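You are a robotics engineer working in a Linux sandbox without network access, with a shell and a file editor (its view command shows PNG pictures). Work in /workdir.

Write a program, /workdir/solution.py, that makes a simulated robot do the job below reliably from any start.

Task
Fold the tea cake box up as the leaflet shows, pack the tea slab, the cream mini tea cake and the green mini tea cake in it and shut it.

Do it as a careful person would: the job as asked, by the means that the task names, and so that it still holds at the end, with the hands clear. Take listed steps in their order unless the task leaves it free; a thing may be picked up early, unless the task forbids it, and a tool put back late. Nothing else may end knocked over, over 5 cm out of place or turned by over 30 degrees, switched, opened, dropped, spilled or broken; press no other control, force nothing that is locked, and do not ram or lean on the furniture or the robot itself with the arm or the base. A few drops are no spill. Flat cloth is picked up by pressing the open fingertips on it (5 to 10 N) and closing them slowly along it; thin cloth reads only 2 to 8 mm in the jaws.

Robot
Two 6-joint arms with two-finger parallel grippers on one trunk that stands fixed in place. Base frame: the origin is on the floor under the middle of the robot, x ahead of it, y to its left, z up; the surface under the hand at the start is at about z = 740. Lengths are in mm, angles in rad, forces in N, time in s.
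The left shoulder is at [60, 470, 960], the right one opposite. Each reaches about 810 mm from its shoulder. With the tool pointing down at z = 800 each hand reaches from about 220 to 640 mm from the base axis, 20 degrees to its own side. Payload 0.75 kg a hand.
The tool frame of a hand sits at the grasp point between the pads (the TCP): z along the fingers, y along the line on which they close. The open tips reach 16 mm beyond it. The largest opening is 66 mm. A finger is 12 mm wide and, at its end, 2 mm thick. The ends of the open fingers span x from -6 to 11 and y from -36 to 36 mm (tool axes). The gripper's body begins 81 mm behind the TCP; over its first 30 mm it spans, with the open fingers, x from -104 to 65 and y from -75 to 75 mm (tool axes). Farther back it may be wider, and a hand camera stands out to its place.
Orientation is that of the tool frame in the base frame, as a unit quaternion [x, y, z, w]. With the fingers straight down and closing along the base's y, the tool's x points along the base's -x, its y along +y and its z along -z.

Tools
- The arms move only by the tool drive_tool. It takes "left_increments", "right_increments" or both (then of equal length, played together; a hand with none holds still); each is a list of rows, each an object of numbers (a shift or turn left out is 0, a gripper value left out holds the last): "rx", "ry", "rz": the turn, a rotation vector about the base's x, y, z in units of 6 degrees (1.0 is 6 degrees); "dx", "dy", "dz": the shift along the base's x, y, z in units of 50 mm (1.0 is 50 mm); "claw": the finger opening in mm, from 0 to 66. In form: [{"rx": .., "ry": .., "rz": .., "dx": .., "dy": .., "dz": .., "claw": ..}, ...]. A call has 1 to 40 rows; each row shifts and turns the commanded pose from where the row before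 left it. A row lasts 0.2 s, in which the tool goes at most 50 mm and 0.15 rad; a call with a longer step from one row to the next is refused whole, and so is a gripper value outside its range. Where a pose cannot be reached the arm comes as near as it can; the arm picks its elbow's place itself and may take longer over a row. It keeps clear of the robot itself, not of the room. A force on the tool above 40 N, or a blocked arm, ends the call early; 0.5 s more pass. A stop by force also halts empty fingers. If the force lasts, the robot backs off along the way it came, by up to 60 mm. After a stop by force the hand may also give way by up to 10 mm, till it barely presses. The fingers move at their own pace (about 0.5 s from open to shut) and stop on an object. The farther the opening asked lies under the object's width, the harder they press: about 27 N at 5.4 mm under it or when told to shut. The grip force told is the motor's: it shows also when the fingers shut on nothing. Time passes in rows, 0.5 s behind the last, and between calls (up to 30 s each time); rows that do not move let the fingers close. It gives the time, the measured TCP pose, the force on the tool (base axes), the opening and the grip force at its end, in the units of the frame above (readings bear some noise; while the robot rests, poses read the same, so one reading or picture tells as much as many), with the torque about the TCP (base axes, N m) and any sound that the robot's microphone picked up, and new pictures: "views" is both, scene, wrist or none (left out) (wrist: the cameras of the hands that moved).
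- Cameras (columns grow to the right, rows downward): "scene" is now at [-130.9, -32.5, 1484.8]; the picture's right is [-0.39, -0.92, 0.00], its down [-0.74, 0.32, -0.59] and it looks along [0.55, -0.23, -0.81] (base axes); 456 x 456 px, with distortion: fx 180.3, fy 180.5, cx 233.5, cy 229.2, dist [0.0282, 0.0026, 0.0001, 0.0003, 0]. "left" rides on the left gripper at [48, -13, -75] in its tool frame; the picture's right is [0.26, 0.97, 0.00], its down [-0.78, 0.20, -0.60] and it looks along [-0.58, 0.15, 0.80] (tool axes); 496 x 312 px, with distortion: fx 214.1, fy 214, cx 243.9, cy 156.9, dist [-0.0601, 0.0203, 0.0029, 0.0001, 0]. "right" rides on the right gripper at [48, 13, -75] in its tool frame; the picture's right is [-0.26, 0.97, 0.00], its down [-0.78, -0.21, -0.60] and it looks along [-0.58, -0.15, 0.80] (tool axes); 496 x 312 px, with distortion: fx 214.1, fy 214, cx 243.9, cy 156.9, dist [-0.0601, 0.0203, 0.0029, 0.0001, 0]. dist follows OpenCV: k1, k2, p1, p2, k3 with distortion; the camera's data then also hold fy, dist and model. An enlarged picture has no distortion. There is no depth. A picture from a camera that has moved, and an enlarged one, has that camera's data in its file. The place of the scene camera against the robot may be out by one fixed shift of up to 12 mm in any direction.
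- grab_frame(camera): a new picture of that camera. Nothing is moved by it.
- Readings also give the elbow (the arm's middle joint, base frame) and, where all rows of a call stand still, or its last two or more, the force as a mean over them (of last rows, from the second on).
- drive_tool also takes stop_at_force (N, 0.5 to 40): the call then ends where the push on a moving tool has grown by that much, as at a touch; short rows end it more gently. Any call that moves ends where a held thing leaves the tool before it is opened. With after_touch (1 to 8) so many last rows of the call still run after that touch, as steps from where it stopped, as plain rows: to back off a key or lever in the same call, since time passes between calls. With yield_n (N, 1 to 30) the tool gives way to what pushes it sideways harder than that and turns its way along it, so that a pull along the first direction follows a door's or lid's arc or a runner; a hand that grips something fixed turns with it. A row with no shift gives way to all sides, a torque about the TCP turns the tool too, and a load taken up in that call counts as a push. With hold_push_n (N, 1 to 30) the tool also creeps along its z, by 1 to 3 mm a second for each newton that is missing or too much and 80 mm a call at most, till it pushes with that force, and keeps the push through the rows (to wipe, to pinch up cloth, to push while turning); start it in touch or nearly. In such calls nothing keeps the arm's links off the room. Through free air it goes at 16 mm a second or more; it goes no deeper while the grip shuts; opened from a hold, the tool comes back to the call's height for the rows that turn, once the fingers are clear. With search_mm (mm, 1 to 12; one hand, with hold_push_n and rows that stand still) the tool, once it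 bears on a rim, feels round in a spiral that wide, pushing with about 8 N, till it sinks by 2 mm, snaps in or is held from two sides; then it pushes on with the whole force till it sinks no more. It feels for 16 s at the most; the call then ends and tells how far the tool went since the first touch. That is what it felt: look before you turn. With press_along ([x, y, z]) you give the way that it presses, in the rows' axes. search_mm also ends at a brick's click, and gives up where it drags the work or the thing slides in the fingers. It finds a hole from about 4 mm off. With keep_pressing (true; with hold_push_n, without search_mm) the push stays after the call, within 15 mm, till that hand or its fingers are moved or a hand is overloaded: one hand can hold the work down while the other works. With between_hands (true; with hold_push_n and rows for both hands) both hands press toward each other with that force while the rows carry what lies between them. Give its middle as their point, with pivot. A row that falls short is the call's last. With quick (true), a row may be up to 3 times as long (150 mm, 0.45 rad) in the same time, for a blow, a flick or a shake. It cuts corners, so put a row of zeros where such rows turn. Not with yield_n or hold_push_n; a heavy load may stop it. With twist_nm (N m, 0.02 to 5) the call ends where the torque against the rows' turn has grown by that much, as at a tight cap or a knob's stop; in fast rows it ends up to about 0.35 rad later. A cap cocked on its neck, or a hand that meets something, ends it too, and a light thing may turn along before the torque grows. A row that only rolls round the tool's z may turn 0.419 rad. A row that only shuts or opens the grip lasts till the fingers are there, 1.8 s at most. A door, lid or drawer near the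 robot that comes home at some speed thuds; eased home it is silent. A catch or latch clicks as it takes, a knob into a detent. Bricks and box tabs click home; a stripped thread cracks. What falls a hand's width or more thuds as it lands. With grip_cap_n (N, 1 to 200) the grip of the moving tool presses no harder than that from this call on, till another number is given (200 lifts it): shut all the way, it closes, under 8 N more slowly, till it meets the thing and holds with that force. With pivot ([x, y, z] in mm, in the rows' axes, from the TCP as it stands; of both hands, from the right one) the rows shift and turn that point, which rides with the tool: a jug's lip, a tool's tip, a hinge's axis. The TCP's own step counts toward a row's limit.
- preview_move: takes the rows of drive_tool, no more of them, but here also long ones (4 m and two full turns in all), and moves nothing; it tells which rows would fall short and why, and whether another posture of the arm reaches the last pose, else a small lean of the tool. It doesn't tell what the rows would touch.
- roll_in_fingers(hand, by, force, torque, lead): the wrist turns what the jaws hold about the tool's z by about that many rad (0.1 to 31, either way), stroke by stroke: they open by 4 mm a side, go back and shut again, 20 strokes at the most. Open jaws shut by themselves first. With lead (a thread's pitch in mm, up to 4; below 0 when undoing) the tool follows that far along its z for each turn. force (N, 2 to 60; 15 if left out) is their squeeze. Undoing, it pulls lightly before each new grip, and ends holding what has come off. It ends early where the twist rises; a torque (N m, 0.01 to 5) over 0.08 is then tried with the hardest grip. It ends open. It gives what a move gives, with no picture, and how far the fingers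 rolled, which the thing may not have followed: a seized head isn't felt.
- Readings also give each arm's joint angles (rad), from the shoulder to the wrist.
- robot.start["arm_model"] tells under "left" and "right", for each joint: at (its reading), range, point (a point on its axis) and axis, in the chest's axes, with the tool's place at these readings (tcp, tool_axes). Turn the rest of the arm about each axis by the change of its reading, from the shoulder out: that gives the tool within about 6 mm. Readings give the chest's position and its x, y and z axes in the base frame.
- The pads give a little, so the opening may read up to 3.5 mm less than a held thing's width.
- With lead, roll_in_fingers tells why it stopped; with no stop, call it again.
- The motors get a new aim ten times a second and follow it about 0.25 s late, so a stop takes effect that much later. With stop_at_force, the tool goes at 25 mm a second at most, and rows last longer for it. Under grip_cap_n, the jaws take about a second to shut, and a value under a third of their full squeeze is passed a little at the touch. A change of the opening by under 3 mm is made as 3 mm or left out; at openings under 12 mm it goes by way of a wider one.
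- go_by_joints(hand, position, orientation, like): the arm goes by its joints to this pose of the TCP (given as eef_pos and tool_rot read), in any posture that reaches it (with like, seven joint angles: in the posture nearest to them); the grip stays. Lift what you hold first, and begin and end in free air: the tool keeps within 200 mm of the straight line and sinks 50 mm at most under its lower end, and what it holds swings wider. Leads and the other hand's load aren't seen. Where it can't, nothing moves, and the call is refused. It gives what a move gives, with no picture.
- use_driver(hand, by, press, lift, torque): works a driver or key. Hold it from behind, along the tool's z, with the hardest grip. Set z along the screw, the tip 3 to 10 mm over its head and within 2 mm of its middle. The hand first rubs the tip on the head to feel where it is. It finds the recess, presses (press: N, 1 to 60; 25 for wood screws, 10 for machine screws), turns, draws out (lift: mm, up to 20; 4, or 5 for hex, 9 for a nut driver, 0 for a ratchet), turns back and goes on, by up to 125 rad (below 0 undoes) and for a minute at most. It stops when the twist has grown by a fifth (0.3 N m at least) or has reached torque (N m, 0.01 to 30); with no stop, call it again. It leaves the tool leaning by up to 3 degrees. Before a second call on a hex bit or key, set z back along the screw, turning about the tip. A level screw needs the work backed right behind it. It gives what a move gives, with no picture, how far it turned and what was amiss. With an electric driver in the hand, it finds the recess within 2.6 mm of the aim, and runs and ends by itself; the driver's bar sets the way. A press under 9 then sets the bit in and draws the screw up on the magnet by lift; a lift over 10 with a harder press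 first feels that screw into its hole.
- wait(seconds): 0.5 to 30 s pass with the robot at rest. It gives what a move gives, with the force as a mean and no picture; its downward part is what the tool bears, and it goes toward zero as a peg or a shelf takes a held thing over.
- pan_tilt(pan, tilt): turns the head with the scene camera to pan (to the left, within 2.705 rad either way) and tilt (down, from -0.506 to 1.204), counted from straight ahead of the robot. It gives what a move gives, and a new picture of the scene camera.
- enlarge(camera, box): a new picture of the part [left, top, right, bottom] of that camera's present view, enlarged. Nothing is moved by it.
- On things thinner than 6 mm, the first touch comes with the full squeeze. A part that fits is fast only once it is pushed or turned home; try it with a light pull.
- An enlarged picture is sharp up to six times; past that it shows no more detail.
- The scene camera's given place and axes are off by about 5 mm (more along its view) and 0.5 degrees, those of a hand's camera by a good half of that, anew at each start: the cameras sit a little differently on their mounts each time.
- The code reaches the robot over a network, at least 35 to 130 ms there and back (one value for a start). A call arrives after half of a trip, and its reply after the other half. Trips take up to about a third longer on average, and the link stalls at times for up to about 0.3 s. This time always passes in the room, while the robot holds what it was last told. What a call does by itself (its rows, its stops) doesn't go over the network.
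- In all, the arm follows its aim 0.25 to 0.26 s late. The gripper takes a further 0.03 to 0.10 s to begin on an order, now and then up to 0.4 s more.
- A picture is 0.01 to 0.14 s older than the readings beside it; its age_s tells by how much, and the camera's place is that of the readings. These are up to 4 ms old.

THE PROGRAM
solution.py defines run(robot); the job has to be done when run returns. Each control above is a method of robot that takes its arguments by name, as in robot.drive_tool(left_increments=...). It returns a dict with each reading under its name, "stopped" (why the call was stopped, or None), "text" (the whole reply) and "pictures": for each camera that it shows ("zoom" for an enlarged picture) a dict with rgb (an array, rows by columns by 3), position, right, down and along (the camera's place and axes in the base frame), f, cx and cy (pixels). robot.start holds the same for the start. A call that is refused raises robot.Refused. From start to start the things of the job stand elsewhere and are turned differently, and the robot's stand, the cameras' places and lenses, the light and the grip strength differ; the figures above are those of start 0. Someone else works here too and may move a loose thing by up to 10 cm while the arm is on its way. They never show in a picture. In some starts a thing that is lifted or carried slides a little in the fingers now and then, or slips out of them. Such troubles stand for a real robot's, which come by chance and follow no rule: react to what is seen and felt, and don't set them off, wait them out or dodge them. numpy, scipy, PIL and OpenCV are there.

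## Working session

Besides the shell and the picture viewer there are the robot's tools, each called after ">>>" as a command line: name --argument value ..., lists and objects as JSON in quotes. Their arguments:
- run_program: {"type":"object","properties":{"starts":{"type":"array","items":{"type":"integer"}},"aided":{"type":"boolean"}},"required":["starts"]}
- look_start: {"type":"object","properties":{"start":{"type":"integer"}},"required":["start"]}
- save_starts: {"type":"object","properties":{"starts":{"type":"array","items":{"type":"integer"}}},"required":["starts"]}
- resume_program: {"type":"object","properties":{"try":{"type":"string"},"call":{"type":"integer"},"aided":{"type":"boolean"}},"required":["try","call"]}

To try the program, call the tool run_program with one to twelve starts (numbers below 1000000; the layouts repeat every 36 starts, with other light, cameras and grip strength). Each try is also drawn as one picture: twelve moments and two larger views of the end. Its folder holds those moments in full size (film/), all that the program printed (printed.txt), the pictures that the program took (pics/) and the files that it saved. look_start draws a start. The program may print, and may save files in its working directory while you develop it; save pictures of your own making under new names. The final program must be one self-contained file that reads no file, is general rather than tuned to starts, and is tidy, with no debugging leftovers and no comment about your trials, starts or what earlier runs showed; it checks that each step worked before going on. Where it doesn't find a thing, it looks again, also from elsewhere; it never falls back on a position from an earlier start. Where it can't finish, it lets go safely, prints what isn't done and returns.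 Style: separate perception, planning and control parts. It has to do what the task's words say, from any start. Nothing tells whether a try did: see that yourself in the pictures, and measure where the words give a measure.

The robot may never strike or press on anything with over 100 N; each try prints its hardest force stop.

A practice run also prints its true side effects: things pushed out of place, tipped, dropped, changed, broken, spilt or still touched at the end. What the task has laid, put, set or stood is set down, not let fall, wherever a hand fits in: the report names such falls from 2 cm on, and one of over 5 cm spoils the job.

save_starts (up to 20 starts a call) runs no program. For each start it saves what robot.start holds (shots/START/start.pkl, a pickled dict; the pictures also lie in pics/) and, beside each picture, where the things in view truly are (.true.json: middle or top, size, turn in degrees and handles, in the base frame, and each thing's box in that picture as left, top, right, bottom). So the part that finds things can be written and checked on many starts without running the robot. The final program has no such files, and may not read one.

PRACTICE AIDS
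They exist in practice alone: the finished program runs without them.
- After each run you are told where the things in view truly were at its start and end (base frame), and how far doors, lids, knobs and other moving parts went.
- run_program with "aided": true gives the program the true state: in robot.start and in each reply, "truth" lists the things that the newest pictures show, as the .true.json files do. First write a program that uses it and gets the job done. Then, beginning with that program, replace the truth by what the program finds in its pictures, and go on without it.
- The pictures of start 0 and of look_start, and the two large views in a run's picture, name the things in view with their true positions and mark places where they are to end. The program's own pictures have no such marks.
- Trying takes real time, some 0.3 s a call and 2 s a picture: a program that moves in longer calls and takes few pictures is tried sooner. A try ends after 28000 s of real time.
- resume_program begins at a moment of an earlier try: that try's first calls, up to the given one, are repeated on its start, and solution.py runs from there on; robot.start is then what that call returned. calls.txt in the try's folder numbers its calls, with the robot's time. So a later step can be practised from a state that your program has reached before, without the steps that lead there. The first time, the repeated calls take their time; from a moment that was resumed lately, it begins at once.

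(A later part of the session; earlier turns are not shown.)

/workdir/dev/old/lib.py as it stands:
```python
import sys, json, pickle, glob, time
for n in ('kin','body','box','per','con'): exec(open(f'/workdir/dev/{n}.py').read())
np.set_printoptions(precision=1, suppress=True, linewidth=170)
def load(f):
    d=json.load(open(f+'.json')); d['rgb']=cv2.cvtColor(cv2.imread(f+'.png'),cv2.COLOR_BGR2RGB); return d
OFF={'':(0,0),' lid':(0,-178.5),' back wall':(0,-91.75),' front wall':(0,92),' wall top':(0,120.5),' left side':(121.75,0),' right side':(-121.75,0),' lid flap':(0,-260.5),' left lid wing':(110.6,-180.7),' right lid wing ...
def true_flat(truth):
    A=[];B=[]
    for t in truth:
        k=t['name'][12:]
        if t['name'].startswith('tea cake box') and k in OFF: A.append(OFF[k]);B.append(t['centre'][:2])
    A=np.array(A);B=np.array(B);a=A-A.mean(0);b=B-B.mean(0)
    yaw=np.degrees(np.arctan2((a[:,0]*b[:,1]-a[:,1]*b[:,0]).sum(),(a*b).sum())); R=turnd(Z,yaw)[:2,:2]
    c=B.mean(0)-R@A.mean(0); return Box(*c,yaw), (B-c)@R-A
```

```bash
cd /workdir; wc -l src/*.py dev/*.py; cat dev/dry.py
```

```text
   292 src/a_geometry.py
   416 src/b_perception.py
   239 src/c_planning.py
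   195 src/d_control.py
   419 src/d_moves.py
   281 src/e_job.py
    35 dev/arm.py
    14 dev/b.py
    34 dev/base.py
    28 dev/body.py
    70 dev/box.py
    31 dev/cal1.py
    44 dev/cal2.py
     7 dev/cal3.py
    32 dev/cal4.py
    34 dev/cal5.py
    11 dev/cal6.py
    21 dev/cam.py
   183 dev/con.py
    83 dev/ctl.py
   135 dev/debug.py
    98 dev/dry.py
    29 dev/e1.py
    19 dev/e10.py
    11 dev/e11.py
     9 dev/e12.py
    14 dev/e13.py
     8 dev/e14.py
    24 dev/e15.py
    14 dev/e16.py
     3 dev/e17.py
     4 dev/e18.py
    10 dev/e19.py
    30 dev/e2.py
     8 dev/e20.py
    20 dev/e21.py
     9 dev/e22.py
    12 dev/e23.py
    39 dev/e24.py
    42 dev/e25.py
    47 dev/e26.py
    55 dev/e27.py
    49 dev/e28.py
    51 dev/e29.py
    44 dev/e3.py
    24 dev/e30.py
    39 dev/e4.py
    25 dev/e5.py
    32 dev/e6.py
    38 dev/e7.py
    47 dev/e8.py
    10 dev/e9.py
    65 dev/fit0.py
   106 dev/kin.py
    18 dev/lib.py
    16 dev/m.py
   185 dev/ops.py
   128 dev/per.py
     6 dev/sub.py
  3992 total
# dry run with a perfect kinematic robot and perfect eyes: checks reach, clearances and code errors.  dry.py START... [-v]
import sys; sys.path.insert(0, '/workdir/dev')
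from lib import *
LAY = {0: (595, 230), 1: (635, 230), 2: (700, 295), 3: (640, 235), 4: (580, 230), 5: (535, 230), 6: (640, 250), 7: (690, 285), 8: (525, 230), 9: (695, 290), 10: (545, 230), 11: (695, 295)}
class Fake:
    class Refused(Exception): pass
    def __init__(s, n):
        s.start = pickle.load(open(f'/workdir/shots/{n}/start.pkl', 'rb')); s.t = 0; s.calls = 0; s.r = dict(s.start, stopped=None)
        d = json.load(open(f'/workdir/shots/{n}/pics/000_scene.true.json')); s.truth = d if isinstance(d, list) else d.get('things', d)
    def drive_tool(s, **k):
        s.calls += 1; s.r = dict(s.r)
        for h, g in SIDES.items():
            rows = k.get(h + '_increments') or []
            p = np.array(s.r[h + '_eef_pos'], float); R = Rotation.from_quat(s.r[h + '_tool_rot']); q = np.array(s.r[h + '_joint angles'])[Hand.JOINTS]
            for w in rows:
                p = p + 50 * np.array([w.get(a, 0) for a in ('dx', 'dy', 'dz')]); R = Rotation.from_rotvec(np.radians(6) * np.array([w.get(a, 0) for a in ('rx', 'ry', 'rz')])) * R
                q = Arm(g).inverse(p, R.as_matrix(), q)[0]
                if 'claw' in w: s.r[h + '_opening'] = w['claw']
            s.r[h + '_eef_pos'] = p; s.r[h + '_tool_rot'] = R.as_quat(); s.r[h + '_joint angles'] = np.insert(q, 2, 0)
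            if rows: n = len(rows)
        s.t += n * .2 + .6; return s.r
    def pan_tilt(s, **k): return s.r
Hand.SLACK = Hand.SLACK * 0; Arm.sag = lambda s, q: 0 * q
REAL = Hand.STIFFNESS; Hand.STIFFNESS = Hand.STIFFNESS * 1e6
def count(r=True):
    def f(*a, **k): F.pics += 1; return r
    return f
Eyes.track_box = Eyes.sight_box = Eyes.track_tea = Eyes.refind_tea = count(); Eyes.wrist = lambda *a: None
Eyes.find_box = lambda s, *p: s.belief.guess('pose', F.pose)
def find_tea(s, *teas):
    for t, p in zip(teas, F.teas): t.pose = p
Eyes.find_tea = find_tea
class View:
    def not_table(s, *a):
        g = TopView.GRID.reshape(-1, 2); return g[(g[:, 0] >= F.back) | (g[:, 0] <= F.edge) | (g[:, 1] < -540)]
Eyes.survey = lambda s: View()
def after(name, f):
    old = getattr(Moves, name)
    def new(s, *a, **k):
        r = old(s, *a, **k); v = f(s, *a); return r if v is None else v
    setattr(Moves, name, new)
after('push_over', lambda s, h, o, c, *a: s.belief.guess(c.panel, {'flap': 58, 'inner wall': 85}.get(c.panel, 80 if 'side' in c.panel else 93)))
after('pinch_ear', lambda s, h, e: s.belief.guess(e.panel, 93)); after('latch', lambda s, x: 2); after('drag', lambda s, h, g: F.moves.append(g.round().astype(int).tolist()))
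Moves.holds = lambda s, t: True
def points(blocks):
    return np.vstack([np.stack(np.meshgrid(*[np.linspace(a, b, 2 + int((b - a) / 30)) for a, b in blk]), -1).reshape(-1, 3) for blk in blocks])
_step, _go = Hand.step, Driver.go
def step(self, q, force=None, claw=None):
    n = len(self.path); _step(self, q, force, claw); self.claw = claw if claw is not None else getattr(self, 'claw', 66)
    cmd = q + self.arm.torques(q, self.force, self.aim()[0]) / REAL + vec(0, .012 - .03, 0, 0, 0, 0)
    self.trace = getattr(self, 'trace', []) + [(q, self.claw, min((cmd - Arm.LIMITS[:, 0]).min(), (Arm.LIMITS[:, 1] - cmd).min()))] * (len(self.path) - n)
def go(self, **o):
    T = [getattr(h, 'trace', []) or [(h.q, getattr(h, 'claw', 66), 1)] for h in self.hands]
    if any(h.path for h in self.hands):
        m = dict.fromkeys(('hands', 'plate', 'J5', 'stand', 'room', 'card'), 1e3); box = self.hands[0].belief.box(); E = box.placed(EDGE_PANELS, EDGE_POINTS); E = E[E[:, 2] > TABLE + 8]
        for i in range(0, max(map(len, T))):
            S = [t[min(i, len(t) - 1)] for t in T]
            B = [hand_blocks(h.side, s[1]) for h, s in zip(self.hands, S)]; P = [h.arm.forward(s[0]) for h, s in zip(self.hands, S)]
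            pts = [PTS(h.side, round(s[1] / 6) * 6) @ p[1].T + p[0] for h, s, p in zip(self.hands, S, P)]; A = np.vstack(pts)
            if np.linalg.norm(P[0][0] - P[1][0]) < 350: m['hands'] = min(m['hands'], hand_gap(B[0], *P[0], pts[1]), hand_gap(B[1], *P[1], pts[0]))
            m['plate'] = min(m['plate'], np.maximum(A[:, 0] - 185, A[:, 2] - 833).min()); m['stand'] = min(m['stand'], np.maximum(F.back - A[:, 0] + .15 * (A[:, 2] - TABLE), A[:, 2] - 1010).min())
            m['J5'] = min(m['J5'], *[np.degrees(abs(s[0][4])) for h, s in zip(self.hands, S) if h.path]); m['room'] = min(m['room'], *[s[2] * 100 for s in S])
            for b, p in zip(B, P):
                if len(E) and p[0][2] < 900: m['card'] = min(m['card'], hand_gap(b[:4], *p, E))
        w = [f'{n}={v:.0f}' for (n, v), lim in zip(m.items(), (15, 10, 12, 10, 5, 8)) if v < lim]
        f = sys._getframe(1); names = []
        while len(names) < 2:
            if f.f_code.co_name not in ('go', 'new', 'achieve', 'reached'): names.append(f.f_code.co_name)
            f = f.f_back
        if w: F.warn.append(f"{F.k}:{'<'.join(names)} {' '.join(w)}")
    for h in self.hands: h.trace = []
    _go(self, **o)
import functools
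PTS = functools.cache(lambda side, o: points(hand_blocks(side, o)))
Hand.step, Driver.go = step, go
_w = Moves.let_go
def withdraw(s): print('   TROUBLE step', F.k, sys.exc_info()[1]); [setattr(h, 'trace', []) for h in s.hands]; _w(s)
Moves.let_go = withdraw
_t = Bench.transfer
def transfer(s, tea, spots, *a):
    r = _t(s, tea, spots, *a); show = lambda rot: f'f{np.degrees(np.arctan2(-rot[1, 0], -rot[0, 0])):.0f} l{np.degrees(np.arccos(-rot[2, 2])):.0f}'
    if '-v' in sys.argv or not r: print('   transfer', tea.name, tea.pose[:3], len(spots), r and f'{show(r.take)} -> {r.spot[:3]} {show(r.put)}')
    return r
Bench.transfer = transfer
_s = Job.steps
def steps(job):
    def w(k, st):
        def f(*a): F.k = k; st(*a)
        return f
    return [(what, w(k, st), *r) for k, (what, st, *r) in enumerate(_s(job))]
Job.steps = steps; Job.TRIES = 2
if __name__ == '__main__':
  for n in [int(v) for v in sys.argv[1:] if v[0] != '-']:
    F = Fake(n); F.back, F.edge = LAY[n]; F.pose = true_flat(F.truth); F.pics = 0; F.warn = []; F.moves = []
    T = [t for t in F.truth if t['name'] == 'tea slab'] + [t for t in F.truth if t['name'] == 'mini tea cake']
    F.teas = [vec(*t['centre'][:2], t['yaw'], TABLE) for t in T]
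    F.teas += [vec(400, -440, 0, TABLE), vec(500, -440, 0, TABLE)][:3 - len(T)]
    print('== layout', n, F.pose); run(F); print('   calls', F.calls, 'pics', F.pics, f'time {F.t:.0f}', F.moves); print('   ', '; '.join(dict.fromkeys(F.warn)))
```

```bash
cd /workdir; cat src/a_geometry.py; cat src/c_planning.py
```

```text
"""Fold the tea cake box, pack the tea slab and the two mini tea cakes in it, and shut it.

Lengths are in mm and forces in N. Joint angles are in rad; bearings, leans and folds are in degrees.
The file has five parts: geometry, perception, planning, control, and the job itself.
"""
import copy
import itertools
import re
from collections import namedtuple

import cv2
import numpy as np
from scipy.ndimage import map_coordinates
from scipy.spatial.transform import Rotation

# ---------------------------------------------------------------------------------------------------------------------
# Geometry: the arms, the box and the tea
# ---------------------------------------------------------------------------------------------------------------------

X, Y, Z = np.eye(3)
NONE = np.zeros(3)
TABLE = 740.0
CARD = 2.8
SIDES = {'left': 1, 'right': -1}
ENDS = {'far': 1, 'near': -1}
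TIP, HEEL, PADS = np.array([(3, 0, 16), (-1.5, 0, 16), (3, 0, 14)])  # points of the fingers' end, in the tool frame


class Trouble(Exception):
    """A step did not go as planned."""


def vec(*values):
    return np.array(values, float)


def unit(v):
    return np.asarray(v, float) / (np.linalg.norm(v, axis=-1, keepdims=True) + 1e-9)


def sind(degrees):
    return np.sin(np.radians(degrees))


def cosd(degrees):
    return np.cos(np.radians(degrees))


def wrapped(degrees, period=360):
    return (degrees + period / 2) % period - period / 2


def turn(axis, angle):
    """Rotation matrix for `angle` (rad) about a unit axis."""
    return from_rotvec(np.multiply(axis, angle))


def turnd(axis, degrees):
    return turn(axis, np.radians(degrees))


def rotvec(matrix):
    return Rotation.from_matrix(matrix).as_rotvec()


def from_rotvec(vector):
    return cv2.Rodrigues(np.array(vector, float))[0]


def attitude(facing, heading=0.0, lean=0.0):
    """Tool axes with the hand's camera block toward the bearing `facing` and the fingers
    leaning by `lean` from straight down toward the bearing `heading`."""
    return turnd(vec(sind(heading), -cosd(heading), 0), lean) @ turnd(Z, facing) @ np.diag([-1.0, 1.0, -1.0])


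class Arm:
    """Kinematics of one six-joint arm.

    `errors` are six joint offsets, then a shift and a turn of the whole arm about its shoulder:
    what lies between the pose that the motors tell and the pose that the hand truly has.
    """

    LIMITS = np.array([[-3.054, 3.054], [-1.815, 1.221], [0.035, 3.106],
                       [-3.054, 3.054], [-1.832, 2.199], [-3.054, 3.054]])
    UPPER, CROOK, FORE, HAND = 300.0, 59.55, 300.0, 199.7
    EXACT = np.zeros(12)

    def __init__(self, side):
        self.side = side
        self.shoulder = vec(60, 470 * side, 960)
        elbow = self.shoulder + vec(self.CROOK, 0, self.UPPER)
        wrist = elbow + self.FORE * Z
        self.points = np.array([self.shoulder, self.shoulder, elbow, wrist, wrist, wrist])
        self.axes = np.array([-side * Z, Y, Y, -side * Z, Y, -side * Z])
        self.tcp = wrist + self.HAND * Z

    def chain(self, q):
        """TCP position, tool axes, and each joint's point and axis."""
        rot, shift, points, axes = np.eye(3), NONE, [], []
        for point, axis, angle in zip(self.points, self.axes, q):
            points.append(rot @ point + shift)
            axes.append(rot @ axis)
            step = turn(axis, angle)
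            rot, shift = rot @ step, shift + rot @ (point - step @ point)
        return rot @ self.tcp + shift, rot, np.array(points), np.array(axes)

    def forward(self, q, errors=EXACT):
        position, rot = self.chain(q + errors[:6])[:2]
        tilt = from_rotvec(errors[9:12])
        return self.shoulder + errors[6:9] + tilt @ (position - self.shoulder), tilt @ rot

    def inverse(self, position, rot, near=None, errors=EXACT):
        """Joint angles for a pose, and the room (rad) that is left to the nearest joint limit."""
        tilt = from_rotvec(errors[9:12])
        rot = tilt.T @ rot
        wrist = tilt.T @ (position - self.shoulder - errors[6:9]) - rot[:, 2] * self.HAND
        upper, crook = np.hypot(self.CROOK, self.UPPER), np.arctan2(self.CROOK, self.UPPER)
        bend = np.arccos(np.clip((wrist @ wrist - upper ** 2 - self.FORE ** 2) / (2 * upper * self.FORE), -1, 1))
        waist = -self.side * np.arctan2(wrist[1], wrist[0])
        lift = (np.arctan2(np.hypot(*wrist[:2]), wrist[2]) - crook
                - np.arctan2(self.FORE * np.sin(bend), upper + self.FORE * np.cos(bend)))
        m = (turn(self.axes[0], waist) @ turn(Y, lift + bend + crook)).T @ rot
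        q = vec(waist, lift, bend + crook, -self.side * np.arctan2(m[1, 2], m[0, 2]),
                np.arccos(np.clip(m[2, 2], -1, 1)), -self.side * np.arctan2(m[2, 1], -m[2, 0]))
        flipped = wrapped(q * vec(1, 1, 1, 1, -1, 1) + np.pi * vec(0, 0, 0, 1, 0, 1), 2 * np.pi)
        if near is not None and abs(flipped - near).sum() < abs(q - near).sum():
            q = flipped
        q = q - errors[:6]
        return q, min((q - self.LIMITS[:, 0]).min(), (self.LIMITS[:, 1] - q).min(), (bend - 0.15) / 2)

    def torques(self, q, force, point):
        """Joint torques (N m) that make the tool push with `force` at `point`."""
        points, axes = self.chain(q)[2:]
        return np.cross(axes, point - points) @ force / 1000

    def sag(self, q):
        """How far the arm's weight bends the joints past their aim."""
        upper = (self.CROOK * np.cos(q[1]) + self.UPPER * np.sin(q[1])) / self.FORE
        fore = np.sin(q[1] + q[2])
        return vec(0, 21.4 * upper + 7.9 * fore, 11.8 * fore, 0, 0, 0) / 1000


def hand_blocks(side, opening):
    """The room that a hand takes up, in its tool frame: rail, camera block, wrist, small camera and fingers."""
    blocks = [(-20, 30, -75, 75, -104, -75), (-116, -38, -22, 22, -138, -93), (-40, 36, -36, 36, -225, -104),
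              (36, 64, -13 * side - 12, -13 * side + 12, -94, -70)]
    half = opening / 2
    for x0, x1, inner, outer, z0, z1 in ((-4, 9, 0, 6, 6, 16), (-10, 13, 1, 12, -8, 6), (-18, 17, 3, 20, -30, -8),
                                         (-27, 24, 5, 27, -75, -30)):
        blocks += [(x0, x1, half + inner, half + outer, z0, z1), (x0, x1, -half - outer, -half - inner, z0, z1)]
    return np.reshape(blocks, (-1, 3, 2))


def hand_gap(blocks, position, rot, points):
    """Least distance from a hand with its TCP at this pose to the points; below zero where they are inside it."""
    local = ((points - position) @ rot)[:, None]
    over = np.maximum(blocks[..., 0] - local, local - blocks[..., 1])
    return (np.linalg.norm(np.maximum(over, 0), axis=2) + np.minimum(over.max(2), 0)).min(initial=1e3)


def both_halves(half):
    return half + [(-x, y) for x, y in half[::-1]]


def blank_panels():
    """The flat blank: each panel's parent, a point on its crease, the way it extends, and its outline.
    The origin is the middle of the floor; the front wall lies toward +y and the lid toward -y."""
    panels = {
        'floor': (None, (0, 0), (0, 1), both_halves([(96.5, -66.5), (96.5, 66.5)])),
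        'front wall': ('floor', (0, 66.5), (0, 1), both_halves([(97.7, 66.5), (97.7, 117.5)])),
        'wall top': ('front wall', (0, 117.5), (0, 1), both_halves([(94.3, 117.5), (94.3, 123.5)])),
        'inner wall': ('wall top', (0, 123.5), (0, 1),
                       both_halves([(94.3, 123.5), (91.3, 172), (71, 172), (69.5, 175), (37.5, 175), (36, 172)])),
        'back wall': ('floor', (0, -66.5), (0, -1), both_halves([(97.2, -117), (97.2, -66.5)])),
        'lid': ('back wall', (0, -117), (0, -1), both_halves([(92.7, -240), (92.7, -117)])),
        'flap': ('lid', (0, -240), (0, -1), both_halves([(75.5, -281), (87.5, -240)]))}
    for end, sign in ENDS.items():
        for name, parent, (x, y), (u, v), outline in (
                ('side', 'floor', (96.5, 0), (1, 0), [(96.5, -64), (147, -64), (147, 64), (96.5, 64)]),
                ('front ear', end + ' side', (0, 63), (0, 1),
                 [(100.5, 63), (145.3, 63), (145.3, 104.5), (135.5, 124), (100.5, 124)]),
                ('back ear', end + ' side', (0, -63), (0, -1),
                 [(100.5, -120.5), (135.5, -120.5), (145.3, -101), (145.3, -63), (100.5, -63)]),
                ('wing', 'lid', (92.7, 0), (1, 0),
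                 [(92.7, -233), (134.5, -216.5), (134.5, -169), (126, -153.5), (117, -140.5), (109.5, -131.5),
                  (100.3, -125.5), (92.7, -123.5)])):
            outline = [(sign * a, b) for a, b in outline][::sign]
            panels[f'{end} {name}'] = parent, (sign * x, y), (sign * u, v), outline
    return panels


PANELS = blank_panels()
NAMES = list(PANELS)
SLOTS = [[(x, 58.2), (x, 63), (x + 37, 63), (x + 37, 58.2)] for x in (-72, 35)]
SHEET_MIDDLE = vec(160, 300)


def blank_sheet():
    """The flat blank drawn at two pixels a mm, each panel in the shade of its number."""
    sheet = np.full((1000, 640), -1, np.int16)
    for number, outline in [*enumerate(panel[3] for panel in PANELS.values()), *((-1, slot) for slot in SLOTS)]:
        cv2.fillPoly(sheet, [np.int32((outline + SHEET_MIDDLE) * 2)], number)
    return sheet


class Box:
    """The tea cake box: where it stands on the table (x, y, yaw) and how far each crease is folded."""

    SHEET = blank_sheet()

    def __init__(self, pose, folds):
        self.pose, self.folds = vec(*pose), dict(zip(NAMES, folds))
        self.centre, self.rot = vec(*pose[:2], TABLE), turnd(Z, pose[2])
        frames = {None: (self.rot, self.centre)}
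        for name, (parent, crease, way, _) in PANELS.items():
            rot, shift = frames[parent]
            fold, pivot = turnd(vec(way[1], -way[0], 0), self.folds[name]), vec(*crease, CARD / 2)
            frames[name] = rot @ fold, shift + rot @ (pivot - fold @ pivot)
        self.rots, self.shifts = (np.array([frames[name][k] for name in NAMES]) for k in (0, 1))

    def at(self, *point):
        return self.centre + self.rot @ vec(*point)

    def along(self, *way):
        return self.rot @ vec(*way)

    def local(self, point):
        return (point - self.centre) @ self.rot

    def turned(self, panels, ways):
        return np.einsum('nij,nj->ni', self.rots[panels], ways)

    def placed(self, panels, points):
        """Where points of the flat blank, each on the panel of the given number, are now."""
        return self.turned(panels, points) + self.shifts[panels]

    def depth(self, origin, rays):
        """How far along each ray the card lies, or infinity."""
        depth = np.full(rays.shape[:-1], np.inf)
        for number, (rot, shift) in enumerate(zip(self.rots, self.shifts)):
            start, ways = (origin - shift) @ rot, rays @ rot + 1e-9
            for face in (0, CARD / 2, CARD):
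                far = (face - start[2]) / ways[..., 2]
                cell = np.clip((start[:2] + far[..., None] * ways[..., :2] + SHEET_MIDDLE) * 2 + 0.5, 0, (639, 999))
                hit = (self.SHEET[cell[..., 1].astype(int), cell[..., 0].astype(int)] == number) & (far > 0)
                depth = np.where(hit, np.minimum(depth, far), depth)
        return depth


def dotted(outline, spacing):
    """Points at even steps along a closed outline, and the outline's direction at each."""
    points, ways = [], []
    for a, b in zip(np.array(outline, float), np.roll(outline, -1, 0)):
        count = int(np.linalg.norm(b - a) / spacing + 0.3)
        points += [a + (b - a) * (k + 0.5) / count for k in range(count)]
        ways += [unit(b - a)] * count
    return np.array(points), np.array(ways)


def blank_edges():
    """Points on all edges of the blank: panel number, place, direction, and whether the edge is a cut one."""
    outlines = [*enumerate(panel[3] for panel in PANELS.values()), *((0, slot) for slot in SLOTS)]
    dots = [(number, *dotted(outline, 4)) for number, outline in outlines]
    panels = np.concatenate([[number] * len(points) for number, points, _ in dots])
    points, ways = (np.vstack([dot[k] for dot in dots]) for k in (1, 2))
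    beyond = np.int32((points + 1.2 * ways[:, ::-1] * (1, -1) + SHEET_MIDDLE) * 2 + 0.5)
    cut = Box.SHEET[beyond[:, 1], beyond[:, 0]] < 0
    return panels, np.c_[points, [CARD / 2] * len(points)], np.c_[ways, [0] * len(ways)], cut


EDGE_PANELS, EDGE_POINTS, EDGE_WAYS, EDGE_CUT = blank_edges()


class Tea:
    """A piece of tea, with its pose (x, y, yaw, height of its underside) and the level that it was put down on."""

    HEIGHT = 20.5

    def __init__(self, name):
        self.name, self.round, self.pose, self.level = name, 'cake' in name, None, TABLE
        self.width = 56 if self.round else 46
        outline = np.array([(28 * cosd(a), 28 * sind(a)) for a in range(0, 360, 15)] if self.round
                           else [(49.7, -22.7), (49.7, 22.7), (-49.7, 22.7), (-49.7, -22.7)])
        profile = ((0.94, 0), (1, 2.5), (1, 16.5), (0.87, 21)) if self.round else ((1, 0.3), (1, 19.5))
        self.corners = np.array([(x, y, z) for scale, z in profile for x, y in outline * scale])
        self.rim = np.array([(x, y, self.HEIGHT) for x, y in dotted(outline, 7)[0]])

    @staticmethod
    def placed(pose, points):
        return points @ turnd(Z, pose[2]).T + vec(pose[0], pose[1], pose[3])


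# ---------------------------------------------------------------------------------------------------------------------
# Planning
# ---------------------------------------------------------------------------------------------------------------------

PLATE_EDGE, PLATE_TOP = 185, 833  # the robot's own base plate
GRIP_HEIGHT = 9  # of the pads over the underside of a piece of tea

BACK_HINGE, LID_HINGE = vec(-66.5, 1.4), vec(-66.5, 51.9)  # (y, z) in the box's frame, with the back wall upright
LATCHED = {'front wall': 89.5, 'wall top': 82, 'inner wall': 98, 'far side': 89, 'near side': 89,
           'far front ear': 90, 'near front ear': 90}
SHUT = {'back wall': 88, 'lid': 93, 'flap': 86}

Station = namedtuple('Station', 'from_plate from_edge from_back farthest y')
STATIONS = {  # the room that each piece of work needs about the middle of the box, and where both hands reach it
    'far side': Station(115, 60, 204, 372, 55), 'near side': Station(223, 175, 112, 480, 55),
    'far ear': Station(145, 90, 185, 400, 55), 'near ear': Station(200, 90, 125, 440, 55),
    'inner wall': Station(155, 95, 170, 395, 47),
    'far wing': Station(130, 90, 196, 395, 115), 'near wing': Station(210, 165, 112, 470, 115),
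    'flap': Station(155, 95, 112, 470, 115), 'inside': Station(165, 95, 140, 402, 45)}


def from_own_side(side, lean):
    """Tool axes of a hand that leans in from its own side, with its camera block underneath."""
    return attitude(90 * side, -90 * side, lean)


def ray(way, angle):
    """The direction that rises by `angle` from the level direction `way`."""
    return way * cosd(angle) + Z * sind(angle)


def rearward(angle):
    """The direction (y, z) that rises by `angle` from the lid's side of the box."""
    return vec(-cosd(angle), sind(angle))


class Crease:
    """How a flat panel is folded, in the box's frame: the outer finger of one hand bites its free edge,
    pries it up and pushes it over, while the other hand holds the blank down."""

    def __init__(self, panel, hand, hinge, length, held_at, lift, over, press, least, lean=24):
        self.panel, self.hand, self.length, self.held_at = panel, hand, length, held_at
        self.lift, self.over, self.press, self.least = lift, over, press, least
        self.hinge, self.way = vec(*hinge, 0), vec(*PANELS[panel][2], 0)
        across = self.way[0] != 0
        self.rot = turnd(np.cross(Z, self.way), 9.5) @ (from_own_side(SIDES[hand], lean) if across else attitude(0))
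        self.opening, self.bite, self.up = (66, 10, 26) if across else (35, 11, 36 if panel == 'inner wall' else 26)
        self.springs_to = 0.55 * (over - 10)
        self.tip = (HEEL if across else TIP) + np.sign(self.rot[:, 1] @ self.way) * self.opening / 2 * Y
        self.start = self.hinge + (length + 8) * self.way


CREASES = {crease.panel: crease for crease in (
    Crease('far side', 'left', (96.5, 35), 50.5, (0, -20), lift=4.5, over=158, press=23, least=72),
    Crease('near side', 'right', (-96.5, -35), 50.5, (0, 20), lift=4.5, over=158, press=23, least=72),
    Crease('inner wall', 'left', (0, 121), 51, (0, -40), lift=6, over=176, press=16, least=72),
    Crease('far wing', 'right', (92.7, -193), 41.8, (0, -142), lift=4.5, over=176, press=15, least=84),
    Crease('near wing', 'right', (-92.7, -193), 41.8, (0, -142), lift=4.5, over=176, press=15, least=84, lean=14),
    Crease('flap', 'right', (-25, -240), 41, (15, -142), lift=7, over=120, press=4, least=47))}
# The inner wall is begun with a finger on the front wall, which would rise with it otherwise.
BEGUN_CREASE = Crease('inner wall', 'left', (42, 121), 51, (6, 81), lift=6, over=85, press=4, least=28)
BEGUN_HOLD = attitude(-90, 75, 34)


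class Ear:
    """How an ear is swung in, in the box's frame: the hand on its side of the box does it."""

    LEANS = {'far back ear': 27, 'near back ear': 5, 'far front ear': 15, 'near front ear': 0}

    def __init__(self, panel):
        end, side = panel.split()[:2]
        self.panel, self.wall, self.station, self.front = panel, end + ' side', end + ' ear', side == 'front'
        self.hand, self.held_at, self.least = ('left', (0, -110), 72) if self.front else ('right', (0, 95), 87)
        self.signs = vec(ENDS[end], SIDES[self.hand], 1)
        self.rot = from_own_side(SIDES[self.hand], self.LEANS[panel])
        self.tip = TIP + np.sign(self.rot[0, 1] * ENDS[end]) * 33 * Y

    def sweep(self, angle):
        """Where the outer fingertip is when the ear has come round by `angle`. It pushes low, so that
        the side wall stays upright, and rises on the way, so that the ear clears the floor."""
        hinge = vec(np.interp(angle, [45, 90, 130], [99.5, 100.5, 96.5]), 63, np.interp(angle, [20, 90], [12, 28]))
        return self.signs * (hinge + 47 * vec(-sind(angle), cosd(angle), 0))

    def squeeze(self, angle, outer):
        """Middle and opening of jaws whose inner finger draws the ear on toward the side wall."""
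        inner = 95 - 42 * sind(angle) + 1.4 * cosd(angle)
        opening = min(66, outer - inner)
        along = 63 + 42 * cosd(angle) + np.interp(angle, [110, 160], [6, 0])
        return self.signs * vec(inner + opening / 2, along, 26), opening


def calibration_views(side, box):
    """Poses of a hand over the blank that between them show how each of its joints is off."""
    arm, facing = Arm(side), 90 * side
    anchor = vec(min(box.pose[0], 420), box.pose[1] - 50, TABLE)
    for (x, y, z), rot in (((0, -30, 130), from_own_side(side, 28)), ((70, -60, 70), from_own_side(side, 30)),
                           ((-50, 50, 110), attitude(0, -facing, 10)), ((-50, -20, 110), attitude(0, -facing, 45)),
                           ((10, 40, 110), attitude(160 - 20 * side, 0, 20)),
                           ((-20, 100, 120), attitude(-facing, -facing, 10))):
        for back in range(12):
            point = anchor + vec(x, y * side, z) + back * vec(-10, 20 * side, 0)
            if arm.inverse(point - rot @ TIP, rot)[1] > 0.08:
                yield point, rot
                break


def columns(points, step=20):
    """Points, and more of them straight down to the table."""
    stack = np.vstack([points - drop * Z for drop in range(0, 260, step)])
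    return stack[stack[:, 2] > TABLE + 2]


def standing_card(box):
    edges = box.placed(EDGE_PANELS, EDGE_POINTS)
    return columns(edges[edges[:, 2] > TABLE + 8])


Transfer = namedtuple('Transfer', 'take put spot')  # the tool's axes at both ends, and the pose that the tea gets


class Bench:
    """The free strip of the table, and where on it the box and the tea can go."""

    SPOTS = {'tea slab': [(8, -36)], 'cream cake': [(37.5, 19), (-37.5, 19)], 'green cake': [(-37.5, 19), (37.5, 19)]}
    LANE = -262  # the blank keeps to the left of this y

    def __init__(self, clutter):
        lane = clutter[abs(clutter[:, 1]) < 260, 0]
        self.edge, self.back = lane[lane < 340].max(initial=230), lane[lane > 480].min(initial=760)
        self.clutter = clutter[(clutter[:, 0] > self.edge + 20) & (clutter % 12 == clutter[:1] % 12).all(1)]
        plate = [(x, y, PLATE_TOP) for x in (PLATE_EDGE, PLATE_EDGE - 30) for y in range(-640, 200, 20)]
        self.fixtures = columns(np.vstack([plate, np.c_[self.clutter, [TABLE + 250] * len(self.clutter)]]), 30)
        self.arm = Arm(SIDES['right'])

    def station(self, work, box):
        """The pose that the box has to be brought to for a piece of work, or None if it lies well."""
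        need, (x, y, yaw) = STATIONS[work], box.pose
        high = min(self.back - need.from_back, need.farthest)
        low = min(max(PLATE_EDGE + need.from_plate, self.edge + need.from_edge), high + 10)
        if low - 6 <= x <= high + 6 and abs(y - need.y) < 9 and abs(yaw) < 4.5:
            return None
        margin = min(8, (high - low) / 2)
        return vec(np.clip(x, low + margin, high - margin), need.y, 0)

    @staticmethod
    def drag_spots(box, goal):
        """Where each hand presses on the blank to slide it, and how it leans; the right one only if it reaches.
        The farther apart they press, and the nearer to corners, the less they slip when the blank has to turn."""
        ends, card = (box, Box(goal, box.folds.values())), standing_card(box)

        def lean_at(side, spot):
            if min(end.at(*spot, 0)[0] for end in ends) < PLATE_EDGE + 95:
                return None
            for lean in (20, 12, 28, 34):
                rot, arm = from_own_side(side, lean), Arm(side)
                room = min(arm.inverse(end.at(*spot, z) - rot @ HEEL, rot)[1] for end in ends for z in (0, 80))
                if room > 0.13 and hand_gap(hand_blocks(side, 0), box.at(*spot, CARD) - rot @ HEEL, rot, card) > 14:
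                    return lean
            return None

        diagonals = [((-85, 50), (80, -228)), ((85, 50), (-80, -228))]
        for spots in (*diagonals, *itertools.product(((0, 50), (0, -25), (0, -70)), ((0, -228), (0, -195), (50, -228)))):
            leans = [lean_at(side, spot) for side, spot in zip(SIDES.values(), spots)]
            if all(leans):
                return dict(zip(SIDES, zip(spots, leans)))
        return {'left': ((0, -50), 20)}

    def in_the_way(self, tea):
        x, y, _ = tea.placed(tea.pose, tea.corners).T
        return ((y > self.LANE) & (x < max(self.edge + 175, 410) + 185)).any()

    def inside(self, tea, box):
        """Whether a piece of tea lies within the walls of the box."""
        x, y, _ = box.local(tea.placed(tea.pose, tea.corners)).T
        return abs(x).max() < 98 and y.min() > -65.5 and y.max() < 62

    def spots_in(self, box, tea, others):
        spots = [vec(*box.at(x, y, 0)[:2], box.pose[2], TABLE + CARD) for x, y in self.SPOTS[tea.name]]
        return [spot for spot in spots if self.distance(tea, spot, others) > 1.5][:1]

    def spots_aside(self, tea, others):
        """Places for a piece of tea to wait in, clear of the blank's lane."""
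        spots = [vec(x, y, 0, TABLE) for x in range(max(self.edge + 70, 340), min(self.back - 70, 540), 30)
                 for y in range(self.LANE - 45, -500, -25)]
        free = [min(self.distance(tea, spot, others), np.linalg.norm(self.clutter - spot[:2], axis=1).min(initial=1e3) - 70,
                    45) - np.linalg.norm(spot[:2] - tea.pose[:2]) / 50 for spot in spots]
        return [spots[k] for k in np.argsort(free)[::-1][:5] if free[k] > 10]

    @staticmethod
    def distance(tea, spot, others):
        rim = tea.placed(spot, tea.rim)[:, None, :2]
        gaps = [np.linalg.norm(rim - other.placed(other.pose, other.rim)[:, :2], axis=2).min()
                * (np.linalg.norm(spot[:2] - other.pose[:2]) > 45) for other in others]
        return min(gaps, default=1e3)

    def awkwardness(self, point, rot, opening, obstacles):
        """Grows as the right hand, with its pads at this pose, nears obstacles or the ends of its joints."""
        position = point - rot @ PADS
        q, room = self.arm.inverse(position, rot)
        if room < 0.06 or q[4] < 0.25:
            return np.inf
        near = obstacles[np.linalg.norm(obstacles - position + 80 * rot[:, 2], axis=1) < 180]
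        gap = hand_gap(hand_blocks(self.arm.side, opening), position, rot, near)
        return 20 / min(gap, 25) + 0.15 / min(room, 0.4) + 0.4 / min(q[4], 0.7) if gap > 1 else np.inf

    def grips(self, tea, pose, opening, obstacles, twists=((0, 0),)):
        """The ways that the hand can hold a piece of tea at a pose: cost, lean and tool axes."""
        point = vec(*pose[:2], pose[3] + GRIP_HEIGHT)
        facings = range(0, 360, 15) if tea.round else (pose[2], pose[2] + 180)
        for facing, lean, (skew, tilt) in itertools.product(facings, (-20, 0, 12, 20, 28, 35), twists):
            rot = turnd(Z, facing + skew) @ turnd(X, tilt) @ attitude(0, 180, lean)
            cost = self.awkwardness(point, rot, opening, obstacles) + abs(skew) / 6 + abs(tilt) / 3 + abs(lean - 20) / 80
            if cost < np.inf:
                yield cost, lean, rot

    def passable(self, tea, transfer, height, obstacles):
        """Whether the hand can carry a piece straight from where it lies to its spot."""
        spin, last = rotvec(transfer.put @ transfer.take.T), None
        for t in np.linspace(0, 1, 9):
            point = vec(*(tea.pose + (transfer.spot - tea.pose) * t)[:2], TABLE + height + GRIP_HEIGHT)
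            rot = from_rotvec(spin * t) @ transfer.take
            q = self.arm.inverse(point - rot @ PADS, rot)[0]
            if self.awkwardness(point, rot, 66, obstacles) > 6 or (last is not None and abs(q - last).max() > 1):
                return False
            last = q
        return True

    def transfer(self, tea, spots, height, box, others):
        """The best way to take a piece of tea to one of the spots, or None."""
        rims = [columns(other.placed(other.pose, other.rim)) for other in others]
        obstacles = np.vstack([self.fixtures, standing_card(box), *rims])
        twists = [(0, 0)] if tea.round else list(itertools.product(range(-24, 25, 12), (-12, 0, 12)))
        takes = list(self.grips(tea, tea.pose, 66, obstacles, twists))
        ways = [(cost + more + rank / 5 + np.linalg.norm(rotvec(put @ take.T)) / 2, Transfer(take, put, spot))
                for rank, spot in enumerate(spots) for cost, lean, put in self.grips(tea, spot, tea.width + 7, obstacles)
                for more, same, take in takes if same == lean]
        ways.sort(key=lambda way: way[0])
        return next((way for _, way in ways[:150] if self.passable(tea, way, height, obstacles)), None)
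```

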